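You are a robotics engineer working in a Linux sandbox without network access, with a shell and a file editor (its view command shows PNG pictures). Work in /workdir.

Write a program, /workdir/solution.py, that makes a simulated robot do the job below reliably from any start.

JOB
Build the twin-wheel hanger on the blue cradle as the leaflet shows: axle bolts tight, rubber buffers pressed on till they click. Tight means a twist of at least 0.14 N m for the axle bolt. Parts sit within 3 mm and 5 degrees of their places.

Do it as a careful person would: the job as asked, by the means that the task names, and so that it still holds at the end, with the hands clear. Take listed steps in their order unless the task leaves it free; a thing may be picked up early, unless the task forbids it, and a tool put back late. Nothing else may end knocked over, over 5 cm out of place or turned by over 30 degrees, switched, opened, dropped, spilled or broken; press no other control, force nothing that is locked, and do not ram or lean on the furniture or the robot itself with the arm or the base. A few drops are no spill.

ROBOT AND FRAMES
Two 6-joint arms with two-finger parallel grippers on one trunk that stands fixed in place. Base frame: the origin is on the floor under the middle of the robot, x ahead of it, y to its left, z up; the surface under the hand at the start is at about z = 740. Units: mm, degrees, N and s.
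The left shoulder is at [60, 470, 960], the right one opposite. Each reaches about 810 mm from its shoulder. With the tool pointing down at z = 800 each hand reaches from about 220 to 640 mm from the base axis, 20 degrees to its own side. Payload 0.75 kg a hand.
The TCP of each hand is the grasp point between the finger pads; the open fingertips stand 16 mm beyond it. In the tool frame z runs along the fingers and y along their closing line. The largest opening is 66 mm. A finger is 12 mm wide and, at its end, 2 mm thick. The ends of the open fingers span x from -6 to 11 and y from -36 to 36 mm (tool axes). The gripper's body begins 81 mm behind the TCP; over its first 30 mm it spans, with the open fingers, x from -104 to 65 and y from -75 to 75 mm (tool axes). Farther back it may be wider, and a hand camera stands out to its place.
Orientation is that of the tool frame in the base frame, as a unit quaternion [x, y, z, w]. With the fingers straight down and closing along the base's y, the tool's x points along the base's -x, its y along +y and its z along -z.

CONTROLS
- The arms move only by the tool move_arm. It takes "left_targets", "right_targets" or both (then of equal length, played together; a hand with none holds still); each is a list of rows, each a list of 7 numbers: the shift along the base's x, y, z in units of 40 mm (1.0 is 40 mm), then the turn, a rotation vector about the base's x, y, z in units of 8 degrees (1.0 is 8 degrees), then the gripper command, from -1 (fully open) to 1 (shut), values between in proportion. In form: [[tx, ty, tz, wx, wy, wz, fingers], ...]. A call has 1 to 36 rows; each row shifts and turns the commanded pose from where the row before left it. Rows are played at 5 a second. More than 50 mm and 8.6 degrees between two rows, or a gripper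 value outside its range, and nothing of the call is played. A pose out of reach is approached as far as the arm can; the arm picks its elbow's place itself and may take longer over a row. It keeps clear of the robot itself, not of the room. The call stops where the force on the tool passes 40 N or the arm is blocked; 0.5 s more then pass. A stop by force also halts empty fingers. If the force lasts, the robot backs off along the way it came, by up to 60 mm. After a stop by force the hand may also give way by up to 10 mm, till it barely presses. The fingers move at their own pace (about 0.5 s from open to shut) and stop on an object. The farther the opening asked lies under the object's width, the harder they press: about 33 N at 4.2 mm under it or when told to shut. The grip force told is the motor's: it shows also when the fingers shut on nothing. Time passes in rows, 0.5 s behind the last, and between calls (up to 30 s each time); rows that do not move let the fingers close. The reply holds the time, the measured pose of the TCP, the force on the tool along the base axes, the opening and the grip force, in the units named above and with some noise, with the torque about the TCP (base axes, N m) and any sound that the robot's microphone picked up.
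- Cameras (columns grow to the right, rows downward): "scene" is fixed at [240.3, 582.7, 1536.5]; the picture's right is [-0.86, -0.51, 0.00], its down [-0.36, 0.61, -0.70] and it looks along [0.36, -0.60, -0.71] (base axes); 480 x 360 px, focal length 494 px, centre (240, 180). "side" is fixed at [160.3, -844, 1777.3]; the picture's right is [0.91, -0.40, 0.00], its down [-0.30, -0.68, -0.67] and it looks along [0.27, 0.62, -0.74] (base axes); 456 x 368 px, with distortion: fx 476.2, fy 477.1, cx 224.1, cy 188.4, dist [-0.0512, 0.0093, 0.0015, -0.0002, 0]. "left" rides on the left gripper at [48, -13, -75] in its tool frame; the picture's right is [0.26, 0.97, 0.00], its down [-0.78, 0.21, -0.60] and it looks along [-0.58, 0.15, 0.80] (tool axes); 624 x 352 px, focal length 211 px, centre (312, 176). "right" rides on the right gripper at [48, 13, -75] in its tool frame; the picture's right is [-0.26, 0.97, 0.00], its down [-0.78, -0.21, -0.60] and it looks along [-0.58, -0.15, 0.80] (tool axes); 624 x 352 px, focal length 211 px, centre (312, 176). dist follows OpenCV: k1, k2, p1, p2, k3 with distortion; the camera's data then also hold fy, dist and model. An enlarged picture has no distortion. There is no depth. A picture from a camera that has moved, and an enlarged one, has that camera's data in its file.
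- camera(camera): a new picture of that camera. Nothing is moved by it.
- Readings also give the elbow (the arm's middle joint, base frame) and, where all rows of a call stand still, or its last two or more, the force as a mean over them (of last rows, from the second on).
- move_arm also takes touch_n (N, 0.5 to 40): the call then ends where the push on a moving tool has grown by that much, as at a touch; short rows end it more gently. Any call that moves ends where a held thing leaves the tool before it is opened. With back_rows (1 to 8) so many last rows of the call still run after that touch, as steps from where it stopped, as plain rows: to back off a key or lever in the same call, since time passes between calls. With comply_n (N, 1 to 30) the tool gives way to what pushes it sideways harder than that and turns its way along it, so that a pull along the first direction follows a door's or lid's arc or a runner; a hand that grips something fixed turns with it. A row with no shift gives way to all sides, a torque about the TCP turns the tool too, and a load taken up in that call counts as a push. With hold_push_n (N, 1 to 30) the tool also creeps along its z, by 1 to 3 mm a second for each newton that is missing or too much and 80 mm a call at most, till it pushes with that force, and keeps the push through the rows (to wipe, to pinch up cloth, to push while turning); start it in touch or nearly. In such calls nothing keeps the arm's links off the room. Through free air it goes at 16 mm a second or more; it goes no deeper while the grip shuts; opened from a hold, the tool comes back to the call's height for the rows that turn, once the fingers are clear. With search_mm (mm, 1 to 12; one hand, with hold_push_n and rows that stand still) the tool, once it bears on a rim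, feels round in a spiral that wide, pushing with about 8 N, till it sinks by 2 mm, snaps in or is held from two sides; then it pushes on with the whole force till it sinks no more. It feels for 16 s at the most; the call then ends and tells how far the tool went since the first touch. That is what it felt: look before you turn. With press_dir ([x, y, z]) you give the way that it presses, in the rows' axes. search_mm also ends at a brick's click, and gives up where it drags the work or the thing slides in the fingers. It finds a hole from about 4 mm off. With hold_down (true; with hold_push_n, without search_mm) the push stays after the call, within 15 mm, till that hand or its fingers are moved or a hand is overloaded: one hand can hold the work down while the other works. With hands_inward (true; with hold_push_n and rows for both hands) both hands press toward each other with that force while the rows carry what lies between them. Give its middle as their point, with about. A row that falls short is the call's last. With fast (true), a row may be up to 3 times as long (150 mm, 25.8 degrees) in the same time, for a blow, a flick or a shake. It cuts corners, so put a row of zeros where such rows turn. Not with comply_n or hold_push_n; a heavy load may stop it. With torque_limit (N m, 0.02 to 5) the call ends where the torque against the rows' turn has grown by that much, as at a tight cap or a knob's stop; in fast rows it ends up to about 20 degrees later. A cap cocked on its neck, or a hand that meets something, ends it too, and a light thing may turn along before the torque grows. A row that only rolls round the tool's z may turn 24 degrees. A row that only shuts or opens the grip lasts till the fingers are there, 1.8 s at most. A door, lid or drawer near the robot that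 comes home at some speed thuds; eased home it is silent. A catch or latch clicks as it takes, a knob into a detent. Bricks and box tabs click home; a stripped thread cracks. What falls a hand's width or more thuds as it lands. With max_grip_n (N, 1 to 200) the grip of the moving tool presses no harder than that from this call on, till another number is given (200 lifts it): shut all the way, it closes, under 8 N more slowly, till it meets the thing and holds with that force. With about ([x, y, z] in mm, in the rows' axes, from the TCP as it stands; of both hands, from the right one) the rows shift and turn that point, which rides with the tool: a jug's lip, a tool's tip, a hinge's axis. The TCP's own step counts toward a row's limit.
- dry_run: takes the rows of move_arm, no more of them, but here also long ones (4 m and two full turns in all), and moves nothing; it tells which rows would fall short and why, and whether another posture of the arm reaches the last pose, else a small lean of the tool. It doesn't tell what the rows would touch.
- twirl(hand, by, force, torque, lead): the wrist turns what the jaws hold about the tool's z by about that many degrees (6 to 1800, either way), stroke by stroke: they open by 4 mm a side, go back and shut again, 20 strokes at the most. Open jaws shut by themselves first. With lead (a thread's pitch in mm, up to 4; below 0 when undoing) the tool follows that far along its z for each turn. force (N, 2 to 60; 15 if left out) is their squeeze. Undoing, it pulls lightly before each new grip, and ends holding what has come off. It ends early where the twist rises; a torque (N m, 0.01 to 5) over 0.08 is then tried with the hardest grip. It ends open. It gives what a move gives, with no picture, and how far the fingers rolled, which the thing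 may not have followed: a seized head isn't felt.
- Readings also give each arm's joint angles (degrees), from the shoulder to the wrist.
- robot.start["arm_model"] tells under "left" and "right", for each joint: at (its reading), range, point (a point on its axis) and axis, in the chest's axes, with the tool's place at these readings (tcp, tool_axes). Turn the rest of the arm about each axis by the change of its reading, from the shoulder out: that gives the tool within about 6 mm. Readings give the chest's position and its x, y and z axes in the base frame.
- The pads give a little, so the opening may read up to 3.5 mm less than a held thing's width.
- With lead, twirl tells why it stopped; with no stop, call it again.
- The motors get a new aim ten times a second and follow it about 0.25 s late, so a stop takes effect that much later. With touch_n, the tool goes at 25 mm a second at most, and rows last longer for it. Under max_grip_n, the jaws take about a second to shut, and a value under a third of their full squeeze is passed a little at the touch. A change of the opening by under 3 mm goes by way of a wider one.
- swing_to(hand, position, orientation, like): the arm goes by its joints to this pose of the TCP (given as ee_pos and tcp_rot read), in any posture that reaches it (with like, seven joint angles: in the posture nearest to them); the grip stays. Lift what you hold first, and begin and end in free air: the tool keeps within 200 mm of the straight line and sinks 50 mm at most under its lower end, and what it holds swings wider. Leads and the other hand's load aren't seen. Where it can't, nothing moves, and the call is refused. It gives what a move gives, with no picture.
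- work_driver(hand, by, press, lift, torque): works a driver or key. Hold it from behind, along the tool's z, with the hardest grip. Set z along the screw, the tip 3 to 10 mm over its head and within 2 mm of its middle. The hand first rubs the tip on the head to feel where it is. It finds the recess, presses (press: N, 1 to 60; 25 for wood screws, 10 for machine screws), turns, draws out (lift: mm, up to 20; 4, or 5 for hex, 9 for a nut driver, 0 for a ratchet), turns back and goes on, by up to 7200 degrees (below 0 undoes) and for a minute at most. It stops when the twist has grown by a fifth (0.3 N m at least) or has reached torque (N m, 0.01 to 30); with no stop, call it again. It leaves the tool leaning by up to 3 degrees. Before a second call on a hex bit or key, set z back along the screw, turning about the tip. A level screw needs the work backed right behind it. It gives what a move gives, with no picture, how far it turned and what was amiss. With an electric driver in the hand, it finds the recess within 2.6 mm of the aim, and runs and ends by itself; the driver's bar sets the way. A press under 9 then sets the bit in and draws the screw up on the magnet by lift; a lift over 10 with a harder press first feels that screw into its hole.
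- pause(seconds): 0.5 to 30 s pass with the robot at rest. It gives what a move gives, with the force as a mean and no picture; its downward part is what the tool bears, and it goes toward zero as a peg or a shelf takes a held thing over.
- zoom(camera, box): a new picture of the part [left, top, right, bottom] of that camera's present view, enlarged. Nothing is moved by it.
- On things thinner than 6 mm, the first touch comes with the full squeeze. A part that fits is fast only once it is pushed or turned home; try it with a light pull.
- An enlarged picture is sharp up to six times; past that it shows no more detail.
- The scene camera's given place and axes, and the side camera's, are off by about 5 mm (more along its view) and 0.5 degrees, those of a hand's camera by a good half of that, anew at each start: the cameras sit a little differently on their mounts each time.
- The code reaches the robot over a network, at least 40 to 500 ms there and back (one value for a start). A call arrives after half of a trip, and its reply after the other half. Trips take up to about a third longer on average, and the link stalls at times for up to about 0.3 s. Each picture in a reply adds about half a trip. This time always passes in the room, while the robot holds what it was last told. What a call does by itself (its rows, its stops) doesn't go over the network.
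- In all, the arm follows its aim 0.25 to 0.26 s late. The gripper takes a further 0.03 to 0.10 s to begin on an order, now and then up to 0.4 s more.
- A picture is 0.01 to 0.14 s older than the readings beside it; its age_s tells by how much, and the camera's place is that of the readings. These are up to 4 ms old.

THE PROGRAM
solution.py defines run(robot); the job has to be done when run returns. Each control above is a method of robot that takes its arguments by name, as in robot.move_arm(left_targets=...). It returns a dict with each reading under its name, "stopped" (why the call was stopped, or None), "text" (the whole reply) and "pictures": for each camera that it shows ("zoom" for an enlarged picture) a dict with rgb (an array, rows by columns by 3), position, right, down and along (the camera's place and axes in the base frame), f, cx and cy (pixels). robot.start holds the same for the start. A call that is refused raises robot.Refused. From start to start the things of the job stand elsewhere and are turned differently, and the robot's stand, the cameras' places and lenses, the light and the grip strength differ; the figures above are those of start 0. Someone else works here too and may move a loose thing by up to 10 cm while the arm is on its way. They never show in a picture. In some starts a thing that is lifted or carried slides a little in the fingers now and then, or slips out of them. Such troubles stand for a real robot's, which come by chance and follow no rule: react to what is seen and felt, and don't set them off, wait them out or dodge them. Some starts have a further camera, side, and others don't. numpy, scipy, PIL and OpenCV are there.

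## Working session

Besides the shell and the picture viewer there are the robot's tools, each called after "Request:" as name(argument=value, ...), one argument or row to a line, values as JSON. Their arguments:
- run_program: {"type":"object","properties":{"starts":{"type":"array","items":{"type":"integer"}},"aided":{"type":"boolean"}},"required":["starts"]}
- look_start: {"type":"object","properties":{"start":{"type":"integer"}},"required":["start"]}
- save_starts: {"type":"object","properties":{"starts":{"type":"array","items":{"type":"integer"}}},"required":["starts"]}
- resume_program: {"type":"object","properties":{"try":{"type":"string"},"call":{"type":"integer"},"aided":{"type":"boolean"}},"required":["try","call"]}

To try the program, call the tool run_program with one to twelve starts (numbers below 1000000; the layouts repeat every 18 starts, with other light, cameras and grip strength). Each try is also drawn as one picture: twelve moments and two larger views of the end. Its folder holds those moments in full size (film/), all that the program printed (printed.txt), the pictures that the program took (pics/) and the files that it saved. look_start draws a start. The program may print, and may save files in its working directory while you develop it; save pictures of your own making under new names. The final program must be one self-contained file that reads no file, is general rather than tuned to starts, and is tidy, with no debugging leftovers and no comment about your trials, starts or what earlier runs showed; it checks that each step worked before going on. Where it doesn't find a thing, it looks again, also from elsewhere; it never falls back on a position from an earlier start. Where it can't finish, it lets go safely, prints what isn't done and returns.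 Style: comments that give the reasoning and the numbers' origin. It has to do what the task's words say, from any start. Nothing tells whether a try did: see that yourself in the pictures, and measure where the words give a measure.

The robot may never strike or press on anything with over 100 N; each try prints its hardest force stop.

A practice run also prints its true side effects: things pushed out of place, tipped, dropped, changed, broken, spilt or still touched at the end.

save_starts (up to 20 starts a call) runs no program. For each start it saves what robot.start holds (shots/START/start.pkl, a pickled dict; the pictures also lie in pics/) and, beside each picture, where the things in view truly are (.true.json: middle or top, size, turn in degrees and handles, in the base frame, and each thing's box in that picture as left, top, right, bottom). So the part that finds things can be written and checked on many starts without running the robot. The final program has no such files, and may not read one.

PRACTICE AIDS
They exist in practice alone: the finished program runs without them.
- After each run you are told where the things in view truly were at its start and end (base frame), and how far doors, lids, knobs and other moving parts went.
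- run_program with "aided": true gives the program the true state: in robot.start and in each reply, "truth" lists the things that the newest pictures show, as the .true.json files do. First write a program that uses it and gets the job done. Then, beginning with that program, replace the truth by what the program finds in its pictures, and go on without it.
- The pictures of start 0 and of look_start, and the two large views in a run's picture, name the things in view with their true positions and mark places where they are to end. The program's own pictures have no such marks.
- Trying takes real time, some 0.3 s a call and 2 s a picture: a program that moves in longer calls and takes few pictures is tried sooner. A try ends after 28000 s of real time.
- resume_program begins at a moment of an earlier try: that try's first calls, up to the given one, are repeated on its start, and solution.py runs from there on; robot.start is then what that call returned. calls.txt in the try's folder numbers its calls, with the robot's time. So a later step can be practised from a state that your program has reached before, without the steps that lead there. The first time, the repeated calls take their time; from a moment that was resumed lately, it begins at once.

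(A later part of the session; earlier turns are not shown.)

```bash
cd /workdir; cat src/e_arm.py
```

```text
# ----------------------------------------------------------------------------------------------
# The arms
# ----------------------------------------------------------------------------------------------

# Links as in robot.start["arm_model"]. The upper arm has a kink of 59.55 mm.
UPPER_ARM, KINK, FOREARM, HAND = np.hypot(300, 59.55), np.degrees(np.arctan2(59.55, 300)), 300.0, 199.75
# The joints' ranges less a margin for their lag; the wrist keeps clear of its singular, straight pose.
LOWEST, HIGHEST = np.array([-150, -80, 26, -165, 12, -170]), np.array([150, 68.5, 165, 165, 121, 170])
SOFTNESS = np.array([0.3, 0.21, 0.16, 0.7, 0.58, 5.5])      # degrees for each N m, from pressing on the bench
FULLY_OPEN = 66.0


def chain(q):
    """A point on each joint's axis, the axes and the tool's pose, all from the shoulder."""
    waist = rz(q[0])
    forearm = waist @ ry(q[1] + q[2])
    rolled = forearm @ rz(q[3])
    R = rolled @ ry(q[4]) @ rz(q[5])
    elbow = UPPER_ARM * (waist @ ry(q[1] + KINK))[:, 2]
    wrist = elbow + FOREARM * forearm[:, 2]
    return (np.array([0 * UP, 0 * UP, elbow, wrist, wrist, wrist]),
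            np.array([UP, waist[:, 1], waist[:, 1], forearm[:, 2], rolled[:, 1], R[:, 2]]), pose(wrist + HAND * R[:, 2], R))


def jacobian(q, point=(0, 0, 0)):
    """The shift (mm) of a point in the tool's frame and the tool's turn, for each degree of each joint."""
    points, axes, T = chain(q)
    return np.r_[np.cross(axes, app(T, point) - points).T * RAD, axes.T]


def joints_for(T):
    """The elbow-up joint angles for a tool pose given from the shoulder; out of reach the arm is straight."""
    wrist = T[:3, 3] - HAND * T[:3, 2]
    d, slope = norm(wrist), angle(UP, wrist)
    a, b = (np.degrees(np.arccos(np.clip((m * m + d * d - n * n) / (2 * m * d), -1, 1)))
            for m, n in ((UPPER_ARM, FOREARM), (FOREARM, UPPER_ARM)))
    M = (rz(heading(wrist)) @ ry(slope + b)).T @ T[:3, :3]
    return np.array([heading(wrist), slope - a - KINK, a + b + KINK, heading(M[:, 2]), angle(UP, M[:, 2]), heading([-M[2, 0], M[2, 1]])])


def tool_axes(azimuth, lean):
    """Fingers down, closing level, their tips swung by lean toward the azimuth; the camera is behind them."""
    return rz(azimuth) @ ry(180 - lean)


def pose_error(wanted, actual, point=(0, 0, 0)):
    return np.r_[app(wanted, point) - app(actual, point), rotvec(wanted[:3, :3] @ actual[:3, :3].T)]


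class Trouble(Exception):
    """Something did not go as planned; the step may be tried again."""


class Arm:
    """One arm, moved by true poses.

    Two errors lie between a command and the truth. The joints lag behind their aims by their sag and by a
    band of friction: both are learnt from the readings (lag) and added to each command. The readings are
    off by joint offsets, which the hand's camera measures (offsets, shift), and by a small rest that holds
    only near the last picture (local)."""

    def __init__(self, robot, side):
        self.robot, self.side = robot, side
        self.shoulder = np.round(robot.start['chest position']) + [60, 470 * SIDES[side], 0]
        self.offsets, self.shift, self.local = np.zeros(6), np.zeros(3), np.eye(4)
        # All places are counted from the cradle, so the shift and the waist also take up the error of its first guess.
        askew = np.r_[1, np.zeros(5), np.cross(UP, self.shoulder - [500, 0, 0]) * RAD]
        self.model_doubt = np.diag([0.7, 0.6, 0.6, 2, 1.2, 2.5, 15, 15, 2]) ** 2 + 1.5 ** 2 * np.outer(askew, askew)
        self.lag = np.r_[np.zeros(6), 0.22, 0.85, 0.36, 0.12, 0.05, 0.3]
        self.lag_doubt = np.diag(np.r_[0.1, 0.4, 0.4, 0.3, 0.3, 0.3, 0.08, 0.12, 0.12, 0.06, 0.04, 0.08]) ** 2
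        self.way, self.opening, self.load = np.zeros(6), FULLY_OPEN, 0.0
        self.part = self.in_hand = self.source = self.aim = self.grey = None
        self.held_width, self.troubles, self.clicked = 0.0, 0, False
        self.take(robot.start)
        self.mount = inv(self.read) @ Picture(robot.start['pictures'][side]).read

    # ---- readings and the model ----

    def take(self, reply):
        self.read = pose(reply[self.side + '_ee_pos'], Rotation.from_quat(reply[self.side + '_tcp_rot']).as_matrix())
        self.q = joints_for(pose(-self.shoulder) @ self.read)
        self.width = reply[self.side + '_gripper_width']
        self.twist = reply[self.side + '_moment'][2]
        self.clicked |= any(line.startswith('heard') and ('snap' in line or 'click' in line) for line in reply['text'].splitlines())
        self.carry_along()

    def carry_along(self):
        if self.part:
            self.part.T = self.T @ self.in_hand

    def model(self, q):
        return pose(self.shoulder + self.shift) @ chain(q + self.offsets)[2]

    @property
    def T(self):
        return self.local @ self.model(self.q)

    def joints(self, T):
        return joints_for(pose(-self.shoulder - self.shift) @ inv(self.local) @ T) - self.offsets

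    def sag(self, q, push=0.0):
        """How far the aims must lie from the joints to bear the arm and its load, and to push down (N)."""
        points, axes, T = chain(q)
        elbow, wrist = points[2], points[3]
        # Weights in N with their places and the number of joints that bear them.
        weights = ((6.0, elbow * 2 / 3, 2), (5.6, (elbow + wrist) / 2, 3), (7.5, app(T, [-20, 0, -100]), 6),
                   (self.load - push, app(T, [0, 0, 10]), 6))
        return SOFTNESS * sum(w / 1000 * (np.cross(p - points, UP) * axes).sum(1) * (np.arange(6) < n) for w, p, n in weights)

    def aim_for(self, q, push=0.0):
        return q + self.sag(q, push) + self.lag[:6] + self.way * self.lag[6:]

    def learn_lag(self, travelled):
        """A Kalman step on the joints that were at an edge of their band. Aims jitter by 0.7 mm and 0.25 degrees."""
        self.lag_doubt[:6, :6] += np.diag([0.3, 1, 1, 1, 1, 1]) * 0.2 ** 2 * min(0.02 + travelled / 150, 1)
        use = (abs(self.way) == 1) | (np.arange(6) >= 3)
        to_joints = np.linalg.inv(jacobian(self.q))
        noise = to_joints @ np.diag([0.7] * 3 + [0.25] * 3) ** 2 @ to_joints.T + 0.07 ** 2 * np.eye(6)
        H = np.c_[np.eye(6), np.diag(self.way)][use]
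        gain = self.lag_doubt @ H.T @ np.linalg.inv(H @ self.lag_doubt @ H.T + noise[use][:, use])
        self.lag += gain @ np.clip(self.aim - self.aim_for(self.q), -1, 1)[use]
        self.lag_doubt -= gain @ H @ self.lag_doubt

    # ---- commands ----

    def swing(self, q):
        """Goes to these joints by an absolute command; rows are relative, so this tells where the aim is."""
        aim = np.clip(q, LOWEST - 3, HIGHEST + 1) + self.sag(q) + self.lag[:6]
        T = pose(self.shoulder) @ chain(aim)[2]
        like = np.insert(aim * ([-1, 1, 1, -1, 1, -1] if self.side == 'left' else 1), 2, 0)
        self.take(self.robot.swing_to(hand=self.side, position=T[:3, 3].tolist(), like=like.tolist(),
                                      orientation=Rotation.from_matrix(T[:3, :3]).as_quat().tolist()))
        self.aim, self.way = aim, np.zeros(6)

    def play(self, aims, **options):
        """Plays a row for each aim (more if it is too long for one)."""
        poses, rows = [chain(u)[2] for u in [self.aim, *aims]], []
        for a, b in zip(poses, poses[1:]):
            step = pose_error(b, a)
            n = int(max(norm(step[:3]) / 48, norm(step[3:]) / 8.4)) + 1
            rows += [[*(step[:3] / n / 40).tolist(), *(step[3:] / n / 8).tolist(), float(1 - 2 * self.opening / FULLY_OPEN)]] * n
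        self.aim = aims[-1]
        for i in range(0, len(rows), 36):
            reply = self.robot.move_arm(**{self.side + '_targets': rows[i:i + 36]}, **options)
            self.take(reply)
            if reply['stopped']:
                raise Trouble(f"the {self.side} arm was {reply['stopped']}")

    def aims_along(self, path, push=0.0):
        """Aims that take the joints along a path; each is put at the edge of its band that it moves toward."""
        aims, rest = [], self.q.copy()
        for q in path:
            moving = abs(q - rest) > 0.08
            self.way, rest = np.where(moving, np.sign(q - rest), self.way), np.where(moving, q, rest)
            aims.append(self.aim_for(q, push))
        return aims

    def follow(self, path, speed=40.0, opening=None, fingers_first=False, push=None):
        """Along a path of joint angles at up to speed mm a row, easing out so that nothing overshoots.
        With a push (N, downward) the tool is in touch with something; otherwise it has to arrive."""
        path = np.array([self.q, *path])
        if abs(np.diff(path, axis=0)).max() > 90:
            raise Trouble(f'the {self.side} wrist would have to turn over on its way')
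        poses = [chain(q)[2] for q in path]
        steps = [pose_error(b, a) for a, b in zip(poses, poses[1:])]
        length = np.cumsum([0] + [max(norm(s[:3]), 5 * norm(s[3:]), 4.5 * abs(d).max(), 1e-6) for s, d in zip(steps, np.diff(path, axis=0))])
        marks, step = [length[-1]], min(speed, 5.0)
        while marks[0] > 1.3 * step:
            marks.insert(0, marks[0] - step)
            step = min(speed, 2.5 * step)
        self.opening = self.opening if opening is None else opening
        aims = self.aims_along(np.array([np.interp(marks, length, joint) for joint in path.T]).T, push or 0)
        self.play([self.aim] * fingers_first + aims + aims[-1:] * int(length[-1] > 40))
        if push is None:
            short = pose_error(chain(path[-1])[2], chain(self.q)[2])
            if norm(short[:3]) > 18 or norm(short[3:]) > 5:     # three times what the joints' friction explains
                raise Trouble(f'the {self.side} arm did not get where it was sent')
            self.learn_lag(length[-1])

    def line(self, goal, start=None):
        """Joint angles along the straight way to a pose."""
        start = self.T if start is None else start
        step = pose_error(goal, start)
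        n = int(max(norm(step[:3]) / 10, norm(step[3:]) / 4)) + 1
        return [self.joints(pose(start[:3, 3] + step[:3] * s, rot(step[3:] * s) @ start[:3, :3])) for s in np.arange(1, n + 1) / n]

    def nudge(self, goal, point):
        """One small step that brings a point of the tool toward its goal; gives the shift that was commanded.

        Each mm of command adds jitter, so steps are kept short, and a joint doesn't turn back across its
        band for a small gain: the others make up for it, at the price of a degree or so of the tool's tilt."""
        scale = np.array([0.2, 0.2, 0.4, 1.5, 1.5, 1.5])
        moving, turning_back = np.array([100, 30, 30, 60, 80, 5]), np.array([60, 150, 100, 0, 0, 8])
        A, error = jacobian(self.q, point) / scale[:, None], pose_error(goal, self.T, point) / scale
        options = []
        for free in product((True, False), repeat=4):
            B = A * np.r_[free[:3], True, True, free[3]]
            step = np.linalg.solve(B.T @ B + np.diag(moving), B.T @ error)
            options.append((((B @ step - error) ** 2 + moving * step ** 2 + turning_back * (step * self.way < 0)).sum(), step))
        step = min(options, key=lambda option: option[0])[1]
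        way = np.where(abs(step) > [0, 0, 0, 0.05, 0.03, 0], np.sign(step), self.way)
        aim, self.way = self.aim + step + (way - self.way) * self.lag[6:], way
        self.play([aim])
        return jacobian(self.q, point)[:3] @ step

    def settle(self, goal, point, within=0.5, tries=4):
        for _ in range(tries):
            error = pose_error(goal, self.T, point)
            if norm(error[:2]) < within and abs(error[2]) < 1.2 and norm(error[3:]) < 2:
                break
            self.nudge(goal, point)

    def lower(self, goal, point, step=1.5, give=8.0, guided=-np.inf, patience=0, way=None):
        """Takes a point of the tool straight down to its goal, and tells how high over that it ends.

        The arm is soft, so a touch shows as a command that runs ahead of the tool: give (mm) of that, 2 to 3 N,
        ends it. With patience it first feels round for a hole in so many steps of a spiral. Under the height
        guided, the hole leads the way and nothing is corrected sideways. A way gives the pose for each height."""
        ahead, felt, way = 0.0, 0, way or partial(raised, goal)
        for _ in range(80 + patience):
            error = pose_error(goal, self.T, point)[:3]
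            height, touching = -error[2], ahead > give
            if height < 0.4 or (touching and (felt >= patience or height < guided)):
                break
            felt += touching
            aside = -error * [1, 1, 0] if height < guided else 0.06 * felt * rz(35 * felt)[:, 0]
            down = 0 if touching else min(step, max(height / 2, 0.6))
            commanded = self.nudge(pose(aside) @ way(height - down), point)
            ahead = max(ahead - commanded[2] - height - pose_error(goal, self.T, point)[2], 0)
        return -pose_error(goal, self.T, point)[2]

    def relax(self):
        """Puts each aim in the middle of its band: the arm stays where it is and presses on nothing."""
        self.way = np.zeros(6)
        self.play([self.aim_for(self.q)])

    def set_fingers(self, opening, **options):
        self.opening = min(opening, FULLY_OPEN)
        self.play([self.aim] * 2, **options)

    # ---- the hand's camera ----

    def look(self, *spots):
        """A picture, and an enlarged one of each spot (centre, radius)."""
        view = View(Picture(self.robot.camera(camera=self.side)['pictures'][self.side]), self.T @ self.mount)
        view.q, view.grey, view.fingers = self.q, self.grey, make_fingers(self.width, inv(self.mount))
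        view.mask_fingers(view.pictures[0])
        for centre, radius in spots:
            self.enlarge(view, centre, radius)
        return view

    def enlarge(self, view, centre, radius):
        wide = view.pictures[0]
        depth = max(app(inv(view.T), centre)[2], 20)
        half = wide.size / 2 * np.clip(2.3 * radius * wide.f / depth / wide.size[1], 1 / 6, 0.8)     # sharp up to six times
        middle = np.clip(view.project(centre), half, wide.size - half)
        reply = self.robot.zoom(camera=self.side, box=np.r_[middle - half, middle + half].tolist())
        view.pictures.append(Picture(reply['pictures']['zoom']))
        view.mask_fingers(view.pictures[-1])

    def find_mount(self, view):
        """The camera sits some mm off its given place on the hand: the fingers in its pictures tell where."""
        self.enlarge(view, app(self.T, [0, 0, 8]), 48)
        fingers, seen = make_fingers(self.width, np.eye(4)), View(view.pictures[0], self.mount.copy())
        seen.pictures = view.pictures
        for finger in fingers:
            finger.held = True
        found = fit(seen, fingers, [Freedom(seen, [3, 3, 3, 0.25, 0.25, 0.25])])
        if min(share for share, _ in found.values()) < 0.5:
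            raise Trouble(f'the {self.side} fingers are not to be made out')
        self.mount, view.T, view.fingers = seen.T, self.T @ seen.T, make_fingers(self.width, inv(seen.T))
        for picture in view.pictures:
            view.mask_fingers(picture)

    def sighting_jacobian(self, q):
        return np.c_[jacobian(q + self.offsets, self.mount[:3, 3]), np.eye(6, 3)]

    def camera_doubt(self, q):
        """How far the camera may be off the model: by its own doubt, and by 1 mm and 0.3 degrees that it can't explain."""
        H = self.sighting_jacobian(q)
        return H @ self.model_doubt @ H.T + np.diag([1.0] * 3 + [0.3] * 3) ** 2

    def believe(self, view, doubt):
        """A Kalman step on the model; and from here on the tool is taken to be where this fitted view puts it."""
        H = self.sighting_jacobian(view.q)
        before = self.camera_doubt(view.q)
        gain = self.model_doubt @ H.T @ np.linalg.inv(before)
        step = gain @ pose_error(view.T, self.model(view.q) @ self.mount)
        self.offsets, self.shift = self.offsets + step[:6], self.shift + step[6:]
        self.model_doubt = self.model_doubt - gain @ (before - doubt) @ gain.T
        self.local = view.T @ inv(self.mount) @ inv(self.model(view.q))
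        self.carry_along()
```

```bash
cd /workdir; cat src/a_math.py src/d_things.py src/g_plan.py
```

```text
from copy import copy
from functools import lru_cache, partial
from itertools import product

import cv2
import numpy as np
from scipy.optimize import linprog
from scipy.spatial import ConvexHull
from scipy.spatial.transform import Rotation


# ----------------------------------------------------------------------------------------------
# Poses (4 x 4 matrices, mm and degrees)
# ----------------------------------------------------------------------------------------------

UP = np.array([0.0, 0.0, 1.0])
RAD = np.pi / 180
norm = np.linalg.norm


def unit(v):
    v = np.asarray(v, float)
    return v / np.maximum(norm(v, axis=-1, keepdims=True), 1e-12)


def rot(v):
    return Rotation.from_rotvec(np.array(v, float), degrees=True).as_matrix()


def rotvec(R):
    return Rotation.from_matrix(np.array(R)).as_rotvec(degrees=True)


def rx(a):
    c, s = np.cos(a * RAD), np.sin(a * RAD)
    return np.array([[1, 0, 0], [0, c, -s], [0, s, c]])


def ry(a):
    c, s = np.cos(a * RAD), np.sin(a * RAD)
    return np.array([[c, 0, s], [0, 1, 0], [-s, 0, c]])


def rz(a):
    c, s = np.cos(a * RAD), np.sin(a * RAD)
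    return np.array([[c, -s, 0], [s, c, 0], [0, 0, 1]])


def pose(p=(0, 0, 0), R=None):
    T = np.eye(4)
    T[:3, 3] = p
    if R is not None:
        T[:3, :3] = R
    return T


def raised(T, height):
    return pose(height * UP) @ T


def level(T, z):
    """The same place and heading, lying level at a height."""
    return pose([*T[:2, 3], z], rz(heading(T[:, 0])))


def inv(T):
    return pose(-T[:3, :3].T @ T[:3, 3], T[:3, :3].T)


def app(T, X):
    return np.asarray(X, float) @ T[:3, :3].T + T[:3, 3]


def about(point, R):
    """The motion that turns everything by R about a point."""
    point = np.asarray(point, float)
    return pose(point - R @ point, R)


def wrap(a, period=360.0):
    return (a + period / 2) % period - period / 2


def heading(v):
    return np.degrees(np.arctan2(v[1], v[0]))


def angle(a, b):
    return np.degrees(np.arccos(np.clip(unit(a) @ unit(b), -1, 1)))


def turn_onto(a, b):
    """The shortest rotation that takes direction a to direction b."""
    return rot(unit(np.cross(a, b)) * angle(a, b))


# ----------------------------------------------------------------------------------------------
# The things of the job. Sizes were measured in enlarged pictures; each origin is on the underside.
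# ----------------------------------------------------------------------------------------------

BENCH = 740.0
CRADLE_TOP = 16.0
PINS, PIN_TOP = (-25.0, -67.2), 9.0         # x on the cradle; height over its top
FRAME_SEAT = pose([45.0, 0, CRADLE_TOP])    # the frame's origin (middle of its crossbar) on the cradle
PLATE, FORK_UNDER, FORK_TOP, STUD_TOP = 4.0, 23.4, 27.2, 15.5
AXLE_Y, STUD_Y = 50.0, 108.0
FRAME_WEIGHT_AT = (-12.0, 0.0)              # from the sizes of its plates
SIDES = dict(left=1, right=-1)


def make_cradle():
    z = CRADLE_TOP
    shapes = [box(-90, 89, -122, 122, 0, z, 'blue')]
    shapes += [box(-40, 21, s * 21.5, s * 79.6, z, z + PLATE, 'wood') for s in (1, -1)]
    shapes += [Cylinder(x, 0, 3.4, z + PIN_TOP - 0.1, z + PIN_TOP, 'steel', (False, True)) for x in PINS]
    return Body('cradle', shapes, [Cylinder(x, 0, 4.8, z, z + PIN_TOP - 3, 'steel') for x in PINS])


def make_frame():
    shapes = [box(-22, 22, -118, 118, 0, PLATE, 'dark'), box(-130, -22, -18, 18, 0, PLATE, 'dark')]
    shapes += [Spot(x - FRAME_SEAT[0, 3], 0, 5.35, PLATE, 'steel') for x in PINS]
    for s in (1, -1):
        y0, y1 = s * AXLE_Y - 13, s * AXLE_Y + 13
        shapes += [box(-13, 33, y0, y1, FORK_UNDER, FORK_TOP, 'dark', True), box(29, 33, y0, y1, 0, FORK_UNDER, 'dark'),
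                   box(22, 29, y0, y1, 0, PLATE, 'dark'), Spot(0, s * AXLE_Y, 7.1, FORK_TOP, 'steel'),
                   Spot(0, s * AXLE_Y, 3.85, PLATE, 'hole'), Cylinder(0, s * STUD_Y, 3, PLATE, STUD_TOP, 'steel')]
    frame = Body('frame', shapes)
    frame.centre, frame.radius = np.array([-40, 0, 10]), 110
    frame.corners = np.array([(x, s * y, 0) for x, y in ((-130, 18), (-22, 118), (22, 118), (33, 63)) for s in (1, -1)])
    frame.underside = np.array([(x, y, 0) for x0, x1, half in ((-22, 22, 118), (-130, -22, 18))
                                for x in np.linspace(x0, x1, (x1 - x0) // 7 + 2) for y in np.linspace(-half, half, half // 4 + 2)])
    return frame


def make_rest():
    """The wooden T that the frame starts on. Its sides lie in shadow, so only its top is measured."""
    bars = (44.5, 68.5, -55, 55), (-68.5, 44.5, -7, 7)
    return Body('rest', [box(*bar, 11.9, 12, 'wood', True) for bar in bars], [box(*bar, 0, 11.9, 'wood') for bar in bars])


# Where the small parts stand on their board: x along it and the height of their undersides.
ON_BOARD, BOARD_ROWS = dict(bush=(25, 20), washer=(-25, 29), buffer=(-75, 20)), (26, -26)


def make_board():
    shapes = [box(-100, 100, -52, 52, 0, 20, 'wood')] + [Spot(75, y, 4.1, 20, 'hole') for y in BOARD_ROWS]
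    x, z = ON_BOARD['washer']
    return Body('board', shapes, [Cylinder(x, y, 9, 20, z, 'wood') for y in BOARD_ROWS])


PART_NAMES = ('wheel', 'bush', 'washer', 'bolt', 'buffer')


def hexagon(across_flats, z):
    return [(*rz(30 + 60 * k)[:2, 0] * across_flats / 2 / np.cos(30 * RAD), z) for k in range(6)]


class Part(Body):
    """A round part, upright when its z points up. The fingers hold it at the height grip, where it is
    width wide, and reach below under that height. Rests gives each tilt at which it can lie on a floor,
    with the height of its origin then."""

    def __init__(self, name):
        self.rests = dict(bush={0: 0, 78: 5.7, 180: 27}, bolt={80: 3.8}, buffer={0: 0, 90: 9}).get(name, {0: 0})
        if name == 'wheel':         # the upper lip of the grooved rim
            self.height, self.grip, self.width, self.below = 18.0, 16.5, 56.0, 10.0
            shapes = [Cylinder(0, 0, 28, 15, 17, 'white', (False, True), True), Spot(0, 0, 7.2, 17, 'hole')]
            hiding = [Cylinder(0, 0, 24, 3, 15, 'white'), Cylinder(0, 0, 28, 0, 3, 'white')]
        elif name == 'bush':        # the flange
            self.height, self.grip, self.width, self.below = 27.0, 25.5, 22.0, 4.5
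            shapes = [Cylinder(0, 0, 11, 24, 27, 'brass', creases=True), Cylinder(0, 0, 5.8, 0, 24, 'brass'), Spot(0, 0, 5.3, 27, 'brass')]
            hiding = []
        elif name == 'washer':
            self.height, self.grip, self.width, self.below = 2.0, 1.0, 22.0, 4.2
            shapes, hiding = [Cylinder(0, 0, 11, 0, 2, 'zinc'), Spot(0, 0, 4.3, 2, 'hole')], []
        elif name == 'bolt':        # the head, across its corners
            self.height, self.grip, self.width, self.below = 42.0, 36.0, 22.0, 4.0
            shapes = [Hull(hexagon(19, 30.5) + hexagon(19, 41.2), 'steel', True), Cylinder(0, 0, 4, 0.6, 30.5, 'steel', (False, False)),
                      Cylinder(0, 0, 3.5, 0, 0.6, 'steel', (True, False))]
            hiding = []
        else:
            self.height, self.grip, self.width, self.below = 19.0, 13.0, 18.0, 6.0
            shapes, hiding = [Cylinder(0, 0, 9, 0, 18, 'red')], []      # its rounded top looks 1 mm lower
        super().__init__(name, shapes, hiding)
        self.centre, self.radius = self.height / 2 * UP, max(self.width, self.height) / 2
        self.corners = np.array(hexagon(self.width, 0) + hexagon(self.width, self.height))

    def resting(self, tilt, yaw):
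        """Its pose at rest on a floor at z = 0, its middle over the origin and its top tilted toward the yaw."""
        R = rz(yaw) @ ry(tilt)
        return pose([*(-R[:2, 2] * self.height / 2), self.rests[tilt]], R)


# Cross-sections of a finger in the tool's frame: z, then x from and to, and y from and to, counted from
# half the opening. The first two span its wedge, whose inner face falls back by 4.6 degrees.
TIP_Z, TIP_X = 16.0, (-2.2, 7.7)
FINGER_WEDGE = [(TIP_Z, *TIP_X, 0.15, 1.8), (-58, -25.7, 23.3, 6.15, 31.8)]
FINGER_ROOT = [(-40, -21, 21, 4, 26), (-47, -23, 27, 4, 28), (-53, -25, 30, 4, 30), (-80, -25, 30, 4, 38)]


def make_fingers(opening, tool):
    def hull(sections, side):
        return Hull([(x, side * y, z) for z, x0, x1, y0, y1 in sections for x in (x0, x1) for y in (y0, y1)], 'black')
    return [Body('finger', [hull(FINGER_WEDGE, s)], [hull(FINGER_ROOT, s)], tool @ pose([0, s * opening / 2, 0])) for s in (1, -1)]


# ----------------------------------------------------------------------------------------------
# Choosing an arm and a grip. With the tool upright an arm doesn't reach the axles, so the tool leans.
# ----------------------------------------------------------------------------------------------

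FORK_GRIP, FORK_WIDTH = np.array([-6.0, AXLE_Y, FORK_TOP - 2]), 26.0
TIP = np.array([np.mean(TIP_X), 0, TIP_Z])
ROOM = 7.0          # each finger's room at the side of a thing that it goes down to
UNSURE = dict(pinch=2, flat=4)      # the cost of grips that have little hold
HOVER = 35.0        # the height over a grip or a seat from which the hand looks


@lru_cache
def hand_points(opening):
    """Points on the fingers, and on the gripper's body as the task gives it, in the tool's frame."""
    (z0, *tip), (z1, *root) = FINGER_WEDGE
    fingers = []
    for z in (16, 13, 10, 6, 2, -3, -9, -16, -24, -34, -46, -58):
        x0, x1, y0, y1 = np.add(tip, np.subtract(root, tip) * (z - z0) / (z1 - z0))
        fingers += [(x, s * (y + opening / 2), z) for x in np.linspace(x0, x1, 4) for y in (y0, y1) for s in (1, -1)]
    return np.array(fingers), np.array(list(product(np.linspace(-104, 65, 8), np.linspace(-75, 75, 7), (-81, -111))))


def pad_point(lean, below):
    """The middle of the finger's level chord at the height below over its lowest corner, in the tool's frame."""
    lean = wrap(lean, 180)
    down = np.array([np.sin(lean * RAD), np.cos(lean * RAD)])
    (z0, a0, b0, *_), (z1, a1, b1, *_) = FINGER_WEDGE
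    corners = np.array([(a1, z1), (a0, z0), (b0, z0), (b1, z1)])
    depth = corners @ down - (corners @ down).max() + below
    ends = [p + (q - p) * d / (d - e) for p, q, d, e in zip(corners, corners[1:], depth, depth[1:]) if (d > 0) != (e > 0)]
    x, z = np.mean(ends, axis=0)
    return np.array([x, 0, z])


def grips(thing, T):
    """Ways to grip a thing that has this pose: a key, which is the same for grips that hold it alike, the
    width between the fingers, and tool poses, each with a cost for being askew."""
    tilt = angle(T[:3, 2], UP)
    lying = 45 < tilt < 135

    def placed(point, pad, turns, skews=(0,)):
        """A lying part swings round between the closing fingers, so they may come down on it askew."""
        turns = [(skew, rz(skew) @ T[:3, :3] @ R) for R in turns for skew in skews]
        return [((skew / 14) ** 2 + (R[2, 1] / 0.22) ** 2, pose(app(T, point) - R @ pad, R)) for skew, R in turns if R[2, 2] < -0.5]

    for lean in (lean for lean in range(-175, 180, 5) if abs(abs(lean) - tilt) < 60):       # against the thing's axis
        if not isinstance(thing, Part):
            for side, spin in product((1, -1), (0, 180)):
                yield (lean, (side, spin)), FORK_WIDTH, placed(FORK_GRIP * [1, side, 1], pad_point(lean, 7), [tool_axes(spin, lean)])
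        elif not lying:
            turns = [tool_axes(azimuth, lean) for azimuth in range(0, 360, 6)]
            yield (lean, 'top'), thing.width, placed(thing.grip * UP, pad_point(lean, thing.below), turns)
            if thing.name == 'washer':      # off its peg, the fingertips can't reach under it
                yield (lean, 'flat'), thing.width, placed(thing.grip * UP, pad_point(lean, 1.8), turns)
        else:
            turns = [tool_axes(heading(T[2, :2]) + side + roll, lean) for side in (0, 180) for roll in (0, 12, -12)]
            yield (lean, 'top'), thing.width, placed(thing.grip * UP, TIP - [0, 0, 4], turns, (0, 15, -15))
            if thing.name == 'bolt' and lean % 10 == 0:
                yield (lean, 'shank'), 8.0, placed(22 * UP, TIP - [0, 0, 3], turns, (0, 20, -20))
    if thing.name == 'bolt' and lying:      # the head is pinched like a coin, with the fingertips just clear of the shank
        turns = [T[:3, :3].T @ tool_axes(heading(T[:3, 2]) + side, lean) for side in (90, -90) for lean in range(-55, 60, 5)]
        yield (90, 'pinch'), 11.5, placed(thing.grip * UP, TIP + [0, 0, 4.5], turns, (0, 12, -12, 24, -24))


def tail_grip(lean):
    """The tool's pose on the frame for lifting it. The frame weighs 4.7 N and twists out of a weak grip anywhere
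    but next to its centre of weight: at the root of the tail, with the fingers' steeper edges bearing on the
    crossbar and ending 2 mm under it."""
    R = tool_axes(180, -lean)
    return pose([-22, 0, -2] - R @ [TIP_X[1], 0, TIP_Z], R)


def head_grip(bolt, lean, azimuth):
    """The tool pose for turning a bolt that stands; the fingertips stay 2 mm over its washer."""
    R = tool_axes(azimuth, lean)
    return pose(app(bolt.T, bolt.grip * UP) - R @ pad_point(lean, 3.5), R)


def allowed(q):
    return (q > LOWEST).all() and (q < HIGHEST).all()


def strain(arm, T):
    """How awkward a tool pose is; infinite if it, or the one over it, is out of reach."""
    q = arm.joints(T)
    if not (allowed(q) and allowed(arm.joints(raised(T, 70)))):
        return np.inf
    sight = angle(T[:3, :3] @ ([0, 0, 12] - arm.mount[:3, 3]), -UP)        # a flat view tells little about distance
    return ((max(66 - q[2], 0) / 13) ** 2 + (max(q[1] - 63, 0) / 4) ** 2 + (max(28 - q[4], 0) / 10) ** 2
            + (q[3] / 70) ** 2 + 0.5 * (q[5] / 160) ** 8 + (angle(T[:3, 2], -UP) / 35) ** 2 + (sight / 50) ** 4)


class Room:
    """What the hand has to keep clear of: the bench, the known things and the leaflet.

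    The leaflet stands behind the cradle and behind every part, and leans back by 30 degrees or more."""

    def __init__(self, bodies, leaflet):
        self.bodies, self.leaflet = bodies, leaflet

    def gap(self, X, without=None):
        near = [b.gap(X) for b in self.bodies if b is not without and b.T is not None and not b.held]
        height = X[:, 2] - BENCH
        return min(height.min(), ((self.leaflet - X[:, 0]) * np.cos(30 * RAD) + height * np.sin(30 * RAD)).min(), *near)

    def crowding(self, T, opening, thing):
        """A cost for a hand that comes close to other things; infinite if it meets them."""
        fingers, body = (self.gap(app(T, X), thing) for X in hand_points(opening))
        return np.inf if fingers < -2.1 or body < 5 else (max(2.5 - fingers, 0) / 2) ** 2 + (max(20 - body, 0) / 10) ** 2

    def easiest(self, arm, poses, width, thing):
        """The best of some tool poses: its cost, the pose and the opening to go down with."""
        best = np.inf, None, None
        for cost, T in sorted(((strain(arm, T) + askew, T) for askew, T in poses), key=lambda pair: pair[0]):
            for room, dearer in ((ROOM, 0), (3, 1.5)):
                if cost + dearer < best[0]:
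                    total = cost + dearer + self.crowding(T, min(width + 2 * room, FULLY_OPEN), thing)
                    best = min(best, (total, T, min(width + 2 * room, FULLY_OPEN)), key=lambda option: option[0])
        return best

    def reaches(self, arms, thing, T, keys=None):
        """For each arm and kind of grip that can hold the thing in this pose, the easiest way to."""
        found = {(arm, key): (*self.easiest(arm, poses, width, thing), width)
                 for key, width, poses in grips(thing, T) for arm in arms if keys is None or (arm, key) in keys}
        return {key: way for key, way in found.items() if way[0] < np.inf}


def best_carry(here, there):
    """The cheapest grip that serves at both ends: its cost, arm and key."""
    return min(((here[k][0] + there[k][0] + UNSURE.get(k[1][1], 0), *k) for k in here if k in there),
               key=lambda carry: carry[0], default=(np.inf, None, None))
```

```bash
cd /workdir; cat src/h_bench.py; cat dev/dbg.py; cat dev/notes.py dev/moves.py dev/fits.py dev/show.py
```

```text
# ----------------------------------------------------------------------------------------------
# The bench: what is known to lie where, going about over it, and searching it
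# ----------------------------------------------------------------------------------------------

# Poses from which the hands' cameras together show the whole bench: for each arm three rows (y), and in
# each row three places (x, lean). The middle one of the first row shows the cradle.
LOOKOUT_ROWS, LOOKOUT_PLACES = dict(left=(260, 110, 400), right=(-170, -330, -20)), ((420, 5), (330, -5), (500, 15))
CARRY_HEIGHT = BENCH + 72       # clears a bolt that stands in the hanger, the tallest thing at 63 mm
FOUND = 0.6                     # the share of a thing's outline that has to lie on edges


class Bench:
    def __init__(self, robot):
        self.arms = [Arm(robot, side) for side in SIDES]
        self.cradle, self.frame, self.rest, self.board = make_cradle(), make_frame(), make_rest(), make_board()
        self.loose, self.built = [], []      # the parts that were found, and what is already on the cradle
        self.lost_at = None

    @property
    def known(self):
        return [b for b in dict.fromkeys([self.cradle, self.frame, self.rest, self.board, *self.built, *self.loose]) if b.T is not None]

    def room(self, *things):
        behind = [app(thing.T, thing.corners)[:, 0].max() + 12 for thing in things if thing]
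        return Room(self.known, max([(self.cradle.p[0] if self.cradle.T is not None else 550) + 95, *behind]))

    # ---- going about ----

    def park_pose(self, arm):
        return pose([320, 470 * SIDES[arm.side], 1000], tool_axes(0, 0))

    def park(self, arm):
        if norm(arm.T[:3, 3] - self.park_pose(arm)[:3, 3]) > 40:
            self.travel(arm, self.park_pose(arm))

    def use(self, arm):
        for other in self.arms:
            if other is not arm:
                self.park(other)

    def travel(self, arm, goal, opening=None):
        """Straight up, across by the joints and straight down. Where the way across would dip or swing out
        toward the leaflet, it is taken higher or nearer to the shoulder."""
        points = np.vstack([*hand_points(FULLY_OPEN), *([app(arm.in_hand, arm.part.corners)] if arm.part else [])])
        reach = max(app(T, points)[:, 0].max() - (app(T, points)[:, 2].min() - BENCH) / 2 for T in (arm.T, goal))
        room = Room([], max(self.room().leaflet, reach))
        for higher, nearer in product((0, 40, 90), (0, 25, 50)):
            up, over = (raised(T, max(CARRY_HEIGHT + higher - app(T, points)[:, 2].min(), 0)) for T in (arm.T, goal))
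            a, b = (np.clip(arm.joints(T), LOWEST, HIGHEST) for T in (up, over))
            fold = nearer * np.array([0, -0.8, 1, 0, 0, 0])
            across = [a + (b - a) * s + fold * np.sin(np.pi * s) for s in np.linspace(0, 1, 21)]
            clouds = [app(arm.local @ arm.model(q), points) for q in across]
            if all(X[:, 2].min() > CARRY_HEIGHT - 8 and room.gap(X) > 0 for X in clouds):
                break
        arm.follow(np.clip([*arm.line(up), *across, *arm.line(goal, over)], LOWEST - 3, HIGHEST + 1), 30 if arm.part else 45, opening)

    # ---- looking about ----

    def orient(self, arm, view):
        """Corrects the arm's idea of where it is by the cradle in this view; tells if that could be done."""
        start = view.T = arm.model(view.q) @ arm.mount
        freedom = Freedom(view, arm.camera_doubt(view.q))
        share, count = fit(view, [self.cradle], [freedom], self.known)[self.cradle]
        if share < FOUND or count < 40:
            view.T, freedom.doubt = start, arm.camera_doubt(view.q)
        arm.believe(view, freedom.doubt)
        return view.T is not start

    def lookouts(self, arms, near=None):
        """Takes the arms to one lookout after another, the nearest to a place first, and gives their views."""
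        places = [(arm, x, LOOKOUT_ROWS[arm.side][row], lean) for row in range(3) for arm in arms for x, lean in LOOKOUT_PLACES]
        if near is not None:
            places.sort(key=lambda place: np.hypot(place[1] + 70 + 4 * place[3] - near[0], (place[2] - near[1]) / 2))
        for arm, x, y, lean in places:
            self.use(arm)
            self.travel(arm, pose([x, y, 1000], tool_axes(-15 * SIDES[arm.side], lean)), FULLY_OPEN)
            yield arm, arm.look()

    def begin(self):
        """Parks the arms, and has each find its camera's mount, the bench's grey and the cradle."""
        for arm in self.arms:
            arm.swing(arm.joints(self.park_pose(arm)))
        for arm in self.arms:
            for _, view in self.lookouts([arm]):
                if arm.grey is None:
                    arm.find_mount(view)
                    t, seen = bench_map(view, BENCH)
                    arm.grey = view.grey = np.median(t[seen], axis=0)
                if self.cradle.T is None:
                    best = matches(view, self.cradle, BENCH + CRADLE_TOP, [0], [])[:1]
                    self.cradle.T = pose([*best[0][1][:2], BENCH]) if best else None
                if self.cradle.T is not None and self.orient(arm, view):
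                    self.scan(arm, view)
                    break
                if arm is self.arms[0]:
                    self.cradle.T = None
            else:
                raise Trouble('the cradle is not to be found')

    def missing(self):
        names = [thing.name for thing in (self.frame, self.board) if thing.T is None]
        return names + [name for name in PART_NAMES if sum(part.name == name for part in self.loose + self.built) < 2]

    def search(self, name):
        """Looks round till all things of this name are found, first where the last one was lost."""
        if name in self.missing():
            for arm, view in self.lookouts(self.arms if name == 'frame' else self.arms[::-1], self.lost_at):
                self.orient(arm, view)
                self.scan(arm, view)
                if name not in self.missing():
                    break
        self.lost_at = None

    def forget(self, thing):
        """A thing is gone from its place. If it stood on the board, that may have been moved with all on it."""
        on_board = lambda part: self.board.T is not None and self.board.gap(part.p[None]) < 3
        gone = [thing, self.board, *filter(on_board, self.loose)] if on_board(thing) else [thing]
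        self.loose, self.lost_at = [part for part in self.loose if part not in gone], thing.middle
        for other in gone:
            other.T = None

    def scan(self, arm, view):
        """Tries the guesses that a view gives for all that is missing."""
        for name in ('frame', 'board', *PART_NAMES):
            if name not in self.missing() or (name in ON_BOARD and self.board.T is None):
                continue
            if name == 'frame':
                guesses = matches(view, self.frame, BENCH + 18, range(0, 360, 10), [])[:1]
            elif name == 'board':
                guesses = matches(view, self.board, BENCH + 20, range(-90, 90, 10), self.known)[:1]
            elif name == 'bolt':
                guesses = specks(view, self.known)[:8]
            else:
                guesses = matches(view, Part(name), BENCH + 16, [0], self.known if name == 'wheel' else self.built[1:] + self.loose)[:4]
            for score, place, yaw in guesses:
                if name in self.missing() and (name == 'bolt' or score > 0.48):
                    close = copy(view)
                    close.pictures = view.pictures[:1]
                    arm.enlarge(close, place, 125 if name in ('frame', 'board') else 45)
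                    if name == 'frame':
                        self.identify_frame(close, place, yaw)
                    elif name == 'board':
                        self.identify_board(close, place, yaw)
                    else:
                        self.identify_part(close, place, name)

    def identify_frame(self, view, place, yaw):
        """Finds the frame, which need not lie level, and what shows of the wooden rest under it."""
        self.rest.T, guess = None, self.frame_at_rest(pose(place, rz(yaw)))
        self.frame.T = raised(guess, max(BENCH + 9 - guess[2, 3], 0))
        share, count = fit(view, [self.frame], [Freedom(self.frame, [6, 6, 5, 4, 4, 4])], self.known)[self.frame]
        if share < FOUND or count < 200:
            self.frame.T = None
            return
        for _, place, yaw in matches(view, self.rest, BENCH + 12, range(0, 360, 5), self.known, 0.2):
            if self.rest.T is None and norm(place - self.frame.middle) < 200:
                self.rest.T = pose([*place[:2], BENCH], rz(yaw))
        self.measure_rest(view)

    def measure_rest(self, view):
        if self.rest.T is not None:
            fit(view, [self.rest], [Freedom(self.rest, [3, 3, 0, 0, 0, 2.5])], self.known)

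    def identify_board(self, view, place, yaw):
        """The board is the same both ways round; the parts on it tell its ends apart."""
        options = []
        for turn in (yaw, yaw + 180):
            board = make_board()
            board.T, parts = pose([*place[:2], BENCH], rz(turn)), [Part(name) for name in ON_BOARD for _ in BOARD_ROWS]
            for part, y in zip(parts, BOARD_ROWS * 3):
                part.T = board.T @ pose([ON_BOARD[part.name][0], y, ON_BOARD[part.name][1]])
            fit(view, [board, *parts], [Freedom([board, *parts], [5, 5, 1, 0, 0, 4])], self.known)
            found = fit(view, [board, *parts], [Freedom(part, [1, 1, 0, 0, 0, 0]) for part in parts], self.known, coarse=False)
            if found[board][0] > FOUND and min(count for _, count in found.values()) > 8:
                options.append((sum(share for share, _ in found.values()), board.T, [part for part in parts if found[part][0] > 0.5]))
        if options:
            _, self.board.T, parts = max(options, key=lambda option: option[0])
            self.loose += [part for part in parts if all(norm(part.p - other.p) > 10 for other in self.loose)]

    def floor(self, places, without=None):
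        """The height of what lies under each place."""
        eye = np.mean(np.atleast_2d(places), axis=0) + 1e5 * UP
        rays = unit(np.atleast_2d(places) - eye)
        depth = cast([b for b in self.known if not b.held and b is not without], eye, rays)[0]
        return np.maximum(eye[2] + depth * rays[:, 2], BENCH).reshape(np.shape(places)[:-1])

    def frame_at_rest(self, T):
        """How the frame comes to lie at a place: with its centre of weight as low as what is under it allows."""
        T, points = level(T, BENCH), self.frame.underside
        heights = self.floor(app(T, points), self.frame) - BENCH
        z, *slope = linprog([1, *FRAME_WEIGHT_AT], -np.c_[np.ones(len(points)), points[:, :2]], -heights, bounds=(None, None)).x
        return raised(T, z) @ pose(R=turn_onto(UP, [-slope[0], -slope[1], 1]))

    def identify_part(self, view, place, name):
        """Fits the part in each way that it can rest. A bolt has to match by its shading as well."""
        part, options = Part(name), [(0, None)]
        for _ in range(3):
            place = view.p + (place - view.p) * (self.floor(place) + min(part.height / 2, 8) - view.p[2]) / (place[2] - view.p[2])
        floor = self.floor(place)
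        if name == 'bolt':
            guesses = [(likeness - 0.3, T) for likeness, T in match_bolt(view, place, floor, self.known)]
        else:
            guesses = [(0, pose([*place[:2], floor]) @ part.resting(tilt, yaw))
                       for tilt in part.rests for yaw in (range(0, 360, 30) if 0 < tilt < 180 else [0])]
        for bonus, part.T in guesses:
            sigma = [1.2, 1.2, 1, 0, 0, 6] if name == 'bolt' else [3.5, 3.5, 1, 0, 0, 12]
            share, count = fit(view, [part], [Freedom(part, sigma, pose(part.middle))], self.known)[part]
            options.append(((share + bonus) * (count > (80 if name == 'bolt' else 30)), part.T))
        score, part.T = max(options, key=lambda option: option[0])
        if score > 0.7 and all(norm(part.middle - other.middle) > 12 for other in self.loose + self.built[1:]):
            self.loose.append(part)


# ---- dev only ----
import pickle,time,traceback
LOG=[]; TM={}
class Spy:
    def __init__(s,r): s.r=r; s.n=0; s.start=r.start; s.Refused=r.Refused; s.truth=None; s.time=0
    def __getattr__(s,name):
        def call(**k):
            s.n+=1; t0=time.time(); o=getattr(s.r,name)(**k); TM[name]=TM.get(name,0)+time.time()-t0; s.time=o.get('time',s.time)
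            for p in o.get('pictures',{}).values(): p['call']=s.n
            if o.get('truth'): s.truth=o['truth']; LOG.append(dict(kind='truth',n=s.n,truth=o['truth']))
            if name=='move_arm' or name=='pause':
                t=o['text']; sd='left' if 'left_targets' in k else 'right'
                LOG.append(dict(kind='move',n=s.n,side=sd,text=t,time=o['time'],pos=o[sd+'_ee_pos'],rot=o[sd+'_tcp_rot'],F=o[sd+'_wrist_force'],M=o[sd+'_moment'],w=o[sd+'_gripper_width'],stopped=o['stopped']))
            return o
        return call
_pinit=Picture.__init__
def _p(self,d): _pinit(self,d); self.call=d.get('call')
Picture.__init__=_p
_fit=fit
def _bd(b): return dict(name=b.name,T=b.T.copy(),held=b.held)
def fit(views,bodies,freedoms,scene=(),coarse=True):
    import sys
    V=views if isinstance(views,list) else [views]; before=[b.T.copy() for b in bodies]; T0=V[-1].T.copy()
    r=_fit(views,bodies,freedoms,scene,coarse)
    for v in V: LOG.append(dict(kind='fit',by=sys._getframe(1).f_code.co_name,n=SPY.n,calls=[p.call for p in v.pictures],T=v.T.copy(),T0=T0,fingers=[f.T.copy() for f in v.fingers],before=before,
        bodies=[_bd(b) for b in bodies],scene=[_bd(b) for b in scene if b not in bodies],res=[r[b] for b in bodies],moved=[f.moved for f in freedoms],sd=[np.sqrt(np.diag(f.doubt)) for f in freedoms],grey=getattr(v,'grey',None)))
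    return r
_play=Arm.play
def _pl(self,*a,**k):
    import sys
    try: return _play(self,*a,**k)
    finally: LOG.append(dict(kind='play',by=sys._getframe(1).f_code.co_name+'<'+sys._getframe(2).f_code.co_name,n=SPY.n,side=self.side,T=self.T,q=self.q.copy(),aim=self.aim,way=self.way.copy(),part=None if self.part is None else self.part.T.copy(),w=self.width))
Arm.play=_pl
def dump(J):
    A=[{k:(v.copy() if hasattr(v,'copy') else v) for k,v in a.__dict__.items() if k not in('robot','part')} for a in J.arms]
    return dict(arms=A,fixed=[b.T for b in (J.cradle,J.frame,J.board,J.rest)],loose=[_bd(b) for b in J.loose],built=[_bd(b) for b in J.built],lost=J.lost_at)
def restore(J,S):
    for a,d in zip(J.arms,S['arms']): a.__dict__.update(dict(clicked=False,held_width=0,**{}),**d)
    for b,T in zip((J.cradle,J.frame,J.board,J.rest),S['fixed']): b.T=T
    def mk(d):
        if d['name']=='frame': return J.frame
        p=Part(d['name']); p.T=d['T']; return p
    J.loose=[mk(d) for d in S['loose']]; J.built=[mk(d) for d in S['built']]; J.lost_at=S.get('lost')
def resumed(robot,run,name):
    m=[e for e in pickle.load(open(f'/workdir/runs/{run}/log.pkl','rb')) if e['kind']=='mark' and e['name']==name][-1]
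    init=Arm.__init__; Arm.__init__=lambda s,r,side: s.__dict__.update(robot=r,part=None)
    J=Job(robot); Arm.__init__=init; restore(J,m['state']); robot.n=m['n']
    return J
def go_on(robot,run,name,last=None):
    """the real run from a mark on"""
    global Job
    J=resumed(robot,run,name); K=list(J.steps); K=K[K.index(name)+1:K.index(last)+1 if last else None]
    J.steps={k:J.steps[k] for k in K}; Job=lambda r:J; _run(robot)
def mark(J,name): LOG.append(dict(kind='mark',name=name,n=SPY.n,time=SPY.time,state=dump(J)))
def note(*a):
    t=' '.join(str(x) for x in a).replace('np.float64',''); LOG.append(dict(kind='note',n=SPY.n,text=t))
_run=run; _print=print
def print(*a): _print(SPY.n,*[str(x).replace('; the commanded pose is now the measured one','')[:(50 if str(x).startswith('Not done') else 130)] for x in a]); LOG.append(dict(kind='note',n=SPY.n,text='!! '+' '.join(map(str,a))))
def run(robot):
    global SPY
    SPY=Spy(robot); np.set_printoptions(precision=1,suppress=True,linewidth=200); t=time.time()
    try: dev(SPY)
    except Exception: print(' < '.join(f'{f.name}:{f.lineno}' for f in traceback.extract_tb(__import__('sys').exc_info()[2])[::-1]),traceback.format_exc().strip().split('\n')[-1])
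    finally:
        pickle.dump(LOG,open('log.pkl','wb')); print('calls',SPY.n,'sim',round(SPY.time),'real',round(time.time()-t))
def upto(robot,last):
    global Job
    J=Job(robot); K=list(J.steps); J.steps={k:J.steps[k] for k in K[:K.index(last)+1]}; Job=lambda r:J; _run(robot)
import pickle,glob,sys
for a in sys.argv[1].split(','):
  for r in sorted(glob.glob(f'/workdir/runs/{a}')):
    L=pickle.load(open(r+'/log.pkl','rb')); lo=int(sys.argv[2]) if len(sys.argv)>2 else 0; hi=int(sys.argv[3]) if len(sys.argv)>3 else 1e9
    print(r.split('/')[-1],' | '.join(f"{e['n']} {e['text']}" for e in L if e['kind']=='note' and lo<=e['n']<=hi))
exec(open('/workdir/dev/lib.py').read())
run=glob.glob(f'/workdir/runs/{sys.argv[1]}')[0]; a=int(sys.argv[2]); b=int(sys.argv[3]); f=lambda v,k=1:' '.join(f'{x:.{k}f}' for x in v)
for e in loadlog(run):
    if not a<=e['n']<=b: continue
    if e['kind']=='move': m=e
    if e['kind']=='play':
        snd=[l for l in m['text'].split('\n') if 'sound' in l or 'heard' in l]
        print(e['n'],e['side'][0],e['by'][:16],'tip',f(app(e['T'],TIP)),'part',f(e['part'][:3,3]) if e['part'] is not None else '-','lag',f((e['aim']-e['q'])[[0,1,2,3,4,5]],2) if e['aim'] is not None else None,'F',f(m['F'],0),'Mz',m['M'][2],'w',e['w'],m['stopped'] or '',*snd)
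exec(open('/workdir/dev/lib.py').read())
run=glob.glob(f'/workdir/runs/{sys.argv[1]}')[0]; a=int(sys.argv[2]) if len(sys.argv)>2 else 0; b=int(sys.argv[3]) if len(sys.argv)>3 else 1e9
np.set_printoptions(precision=1)
f=lambda v:' '.join(f'{x:.1f}' for x in v)
for e in loadlog(run):
    if e['kind']=='fit' and a<=e['n']<=b and not e['by'].startswith(('identify','find_m')):
        print(e['calls'],e['by'][:7],' '.join(f"{d['name']} {r[0]:.2f}/{r[1]}" for d,r in zip(e['bodies'],e['res'])),'|',' | '.join(f(m) for m in e['moved']))
    if e['kind']=='mark' and a<=e['n']<=b: print('MARK',e['name'],e['n'])
exec(open('/workdir/dev/lib.py').read())
# usage: show.py run:call[:w] ...   overlay of the last fit that used this picture call
ims=[]; cols=2; scale=1
for a in sys.argv[1:]:
    if a.startswith('c='): cols=int(a[2:]); continue
    if a.startswith('s='): scale=float(a[2:]); continue
    run,c,*o=a.split(':'); run=glob.glob(f'/workdir/runs/{run}')[0]; c=int(c); L=loadlog(run)
    es=[e for e in L if e['kind']=='fit' and c in e['calls']]
    if not es or 'raw' in o: ims.append(label(picof(run,c).rgb,c)); continue
    e=es[-1]; v=viewof(run,e); p=v.pictures[e['calls'].index(c)]
    B=[mkbody(d) for d in e['bodies']+e['scene']]
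    ims.append(label(overlay(v,p,B),c))
sheet(ims,cols,scale=scale)
```

```bash
cd /workdir; python3 dev/notes.py '025_start108' 0 600 | cut -c1-170 | head -90
```

```text
025_start108 28 frame [ 51.4 237.5  -6. ] [-4.1  4.5 13.4] [ 53.  215.4   1.9] | 33 lift l 25 | 60 hold [-2.2 -0.1  0.2 -1.8 -0.2 -0.2] | 60 frame [ 56.1 242.1  -0.5] [-3
```

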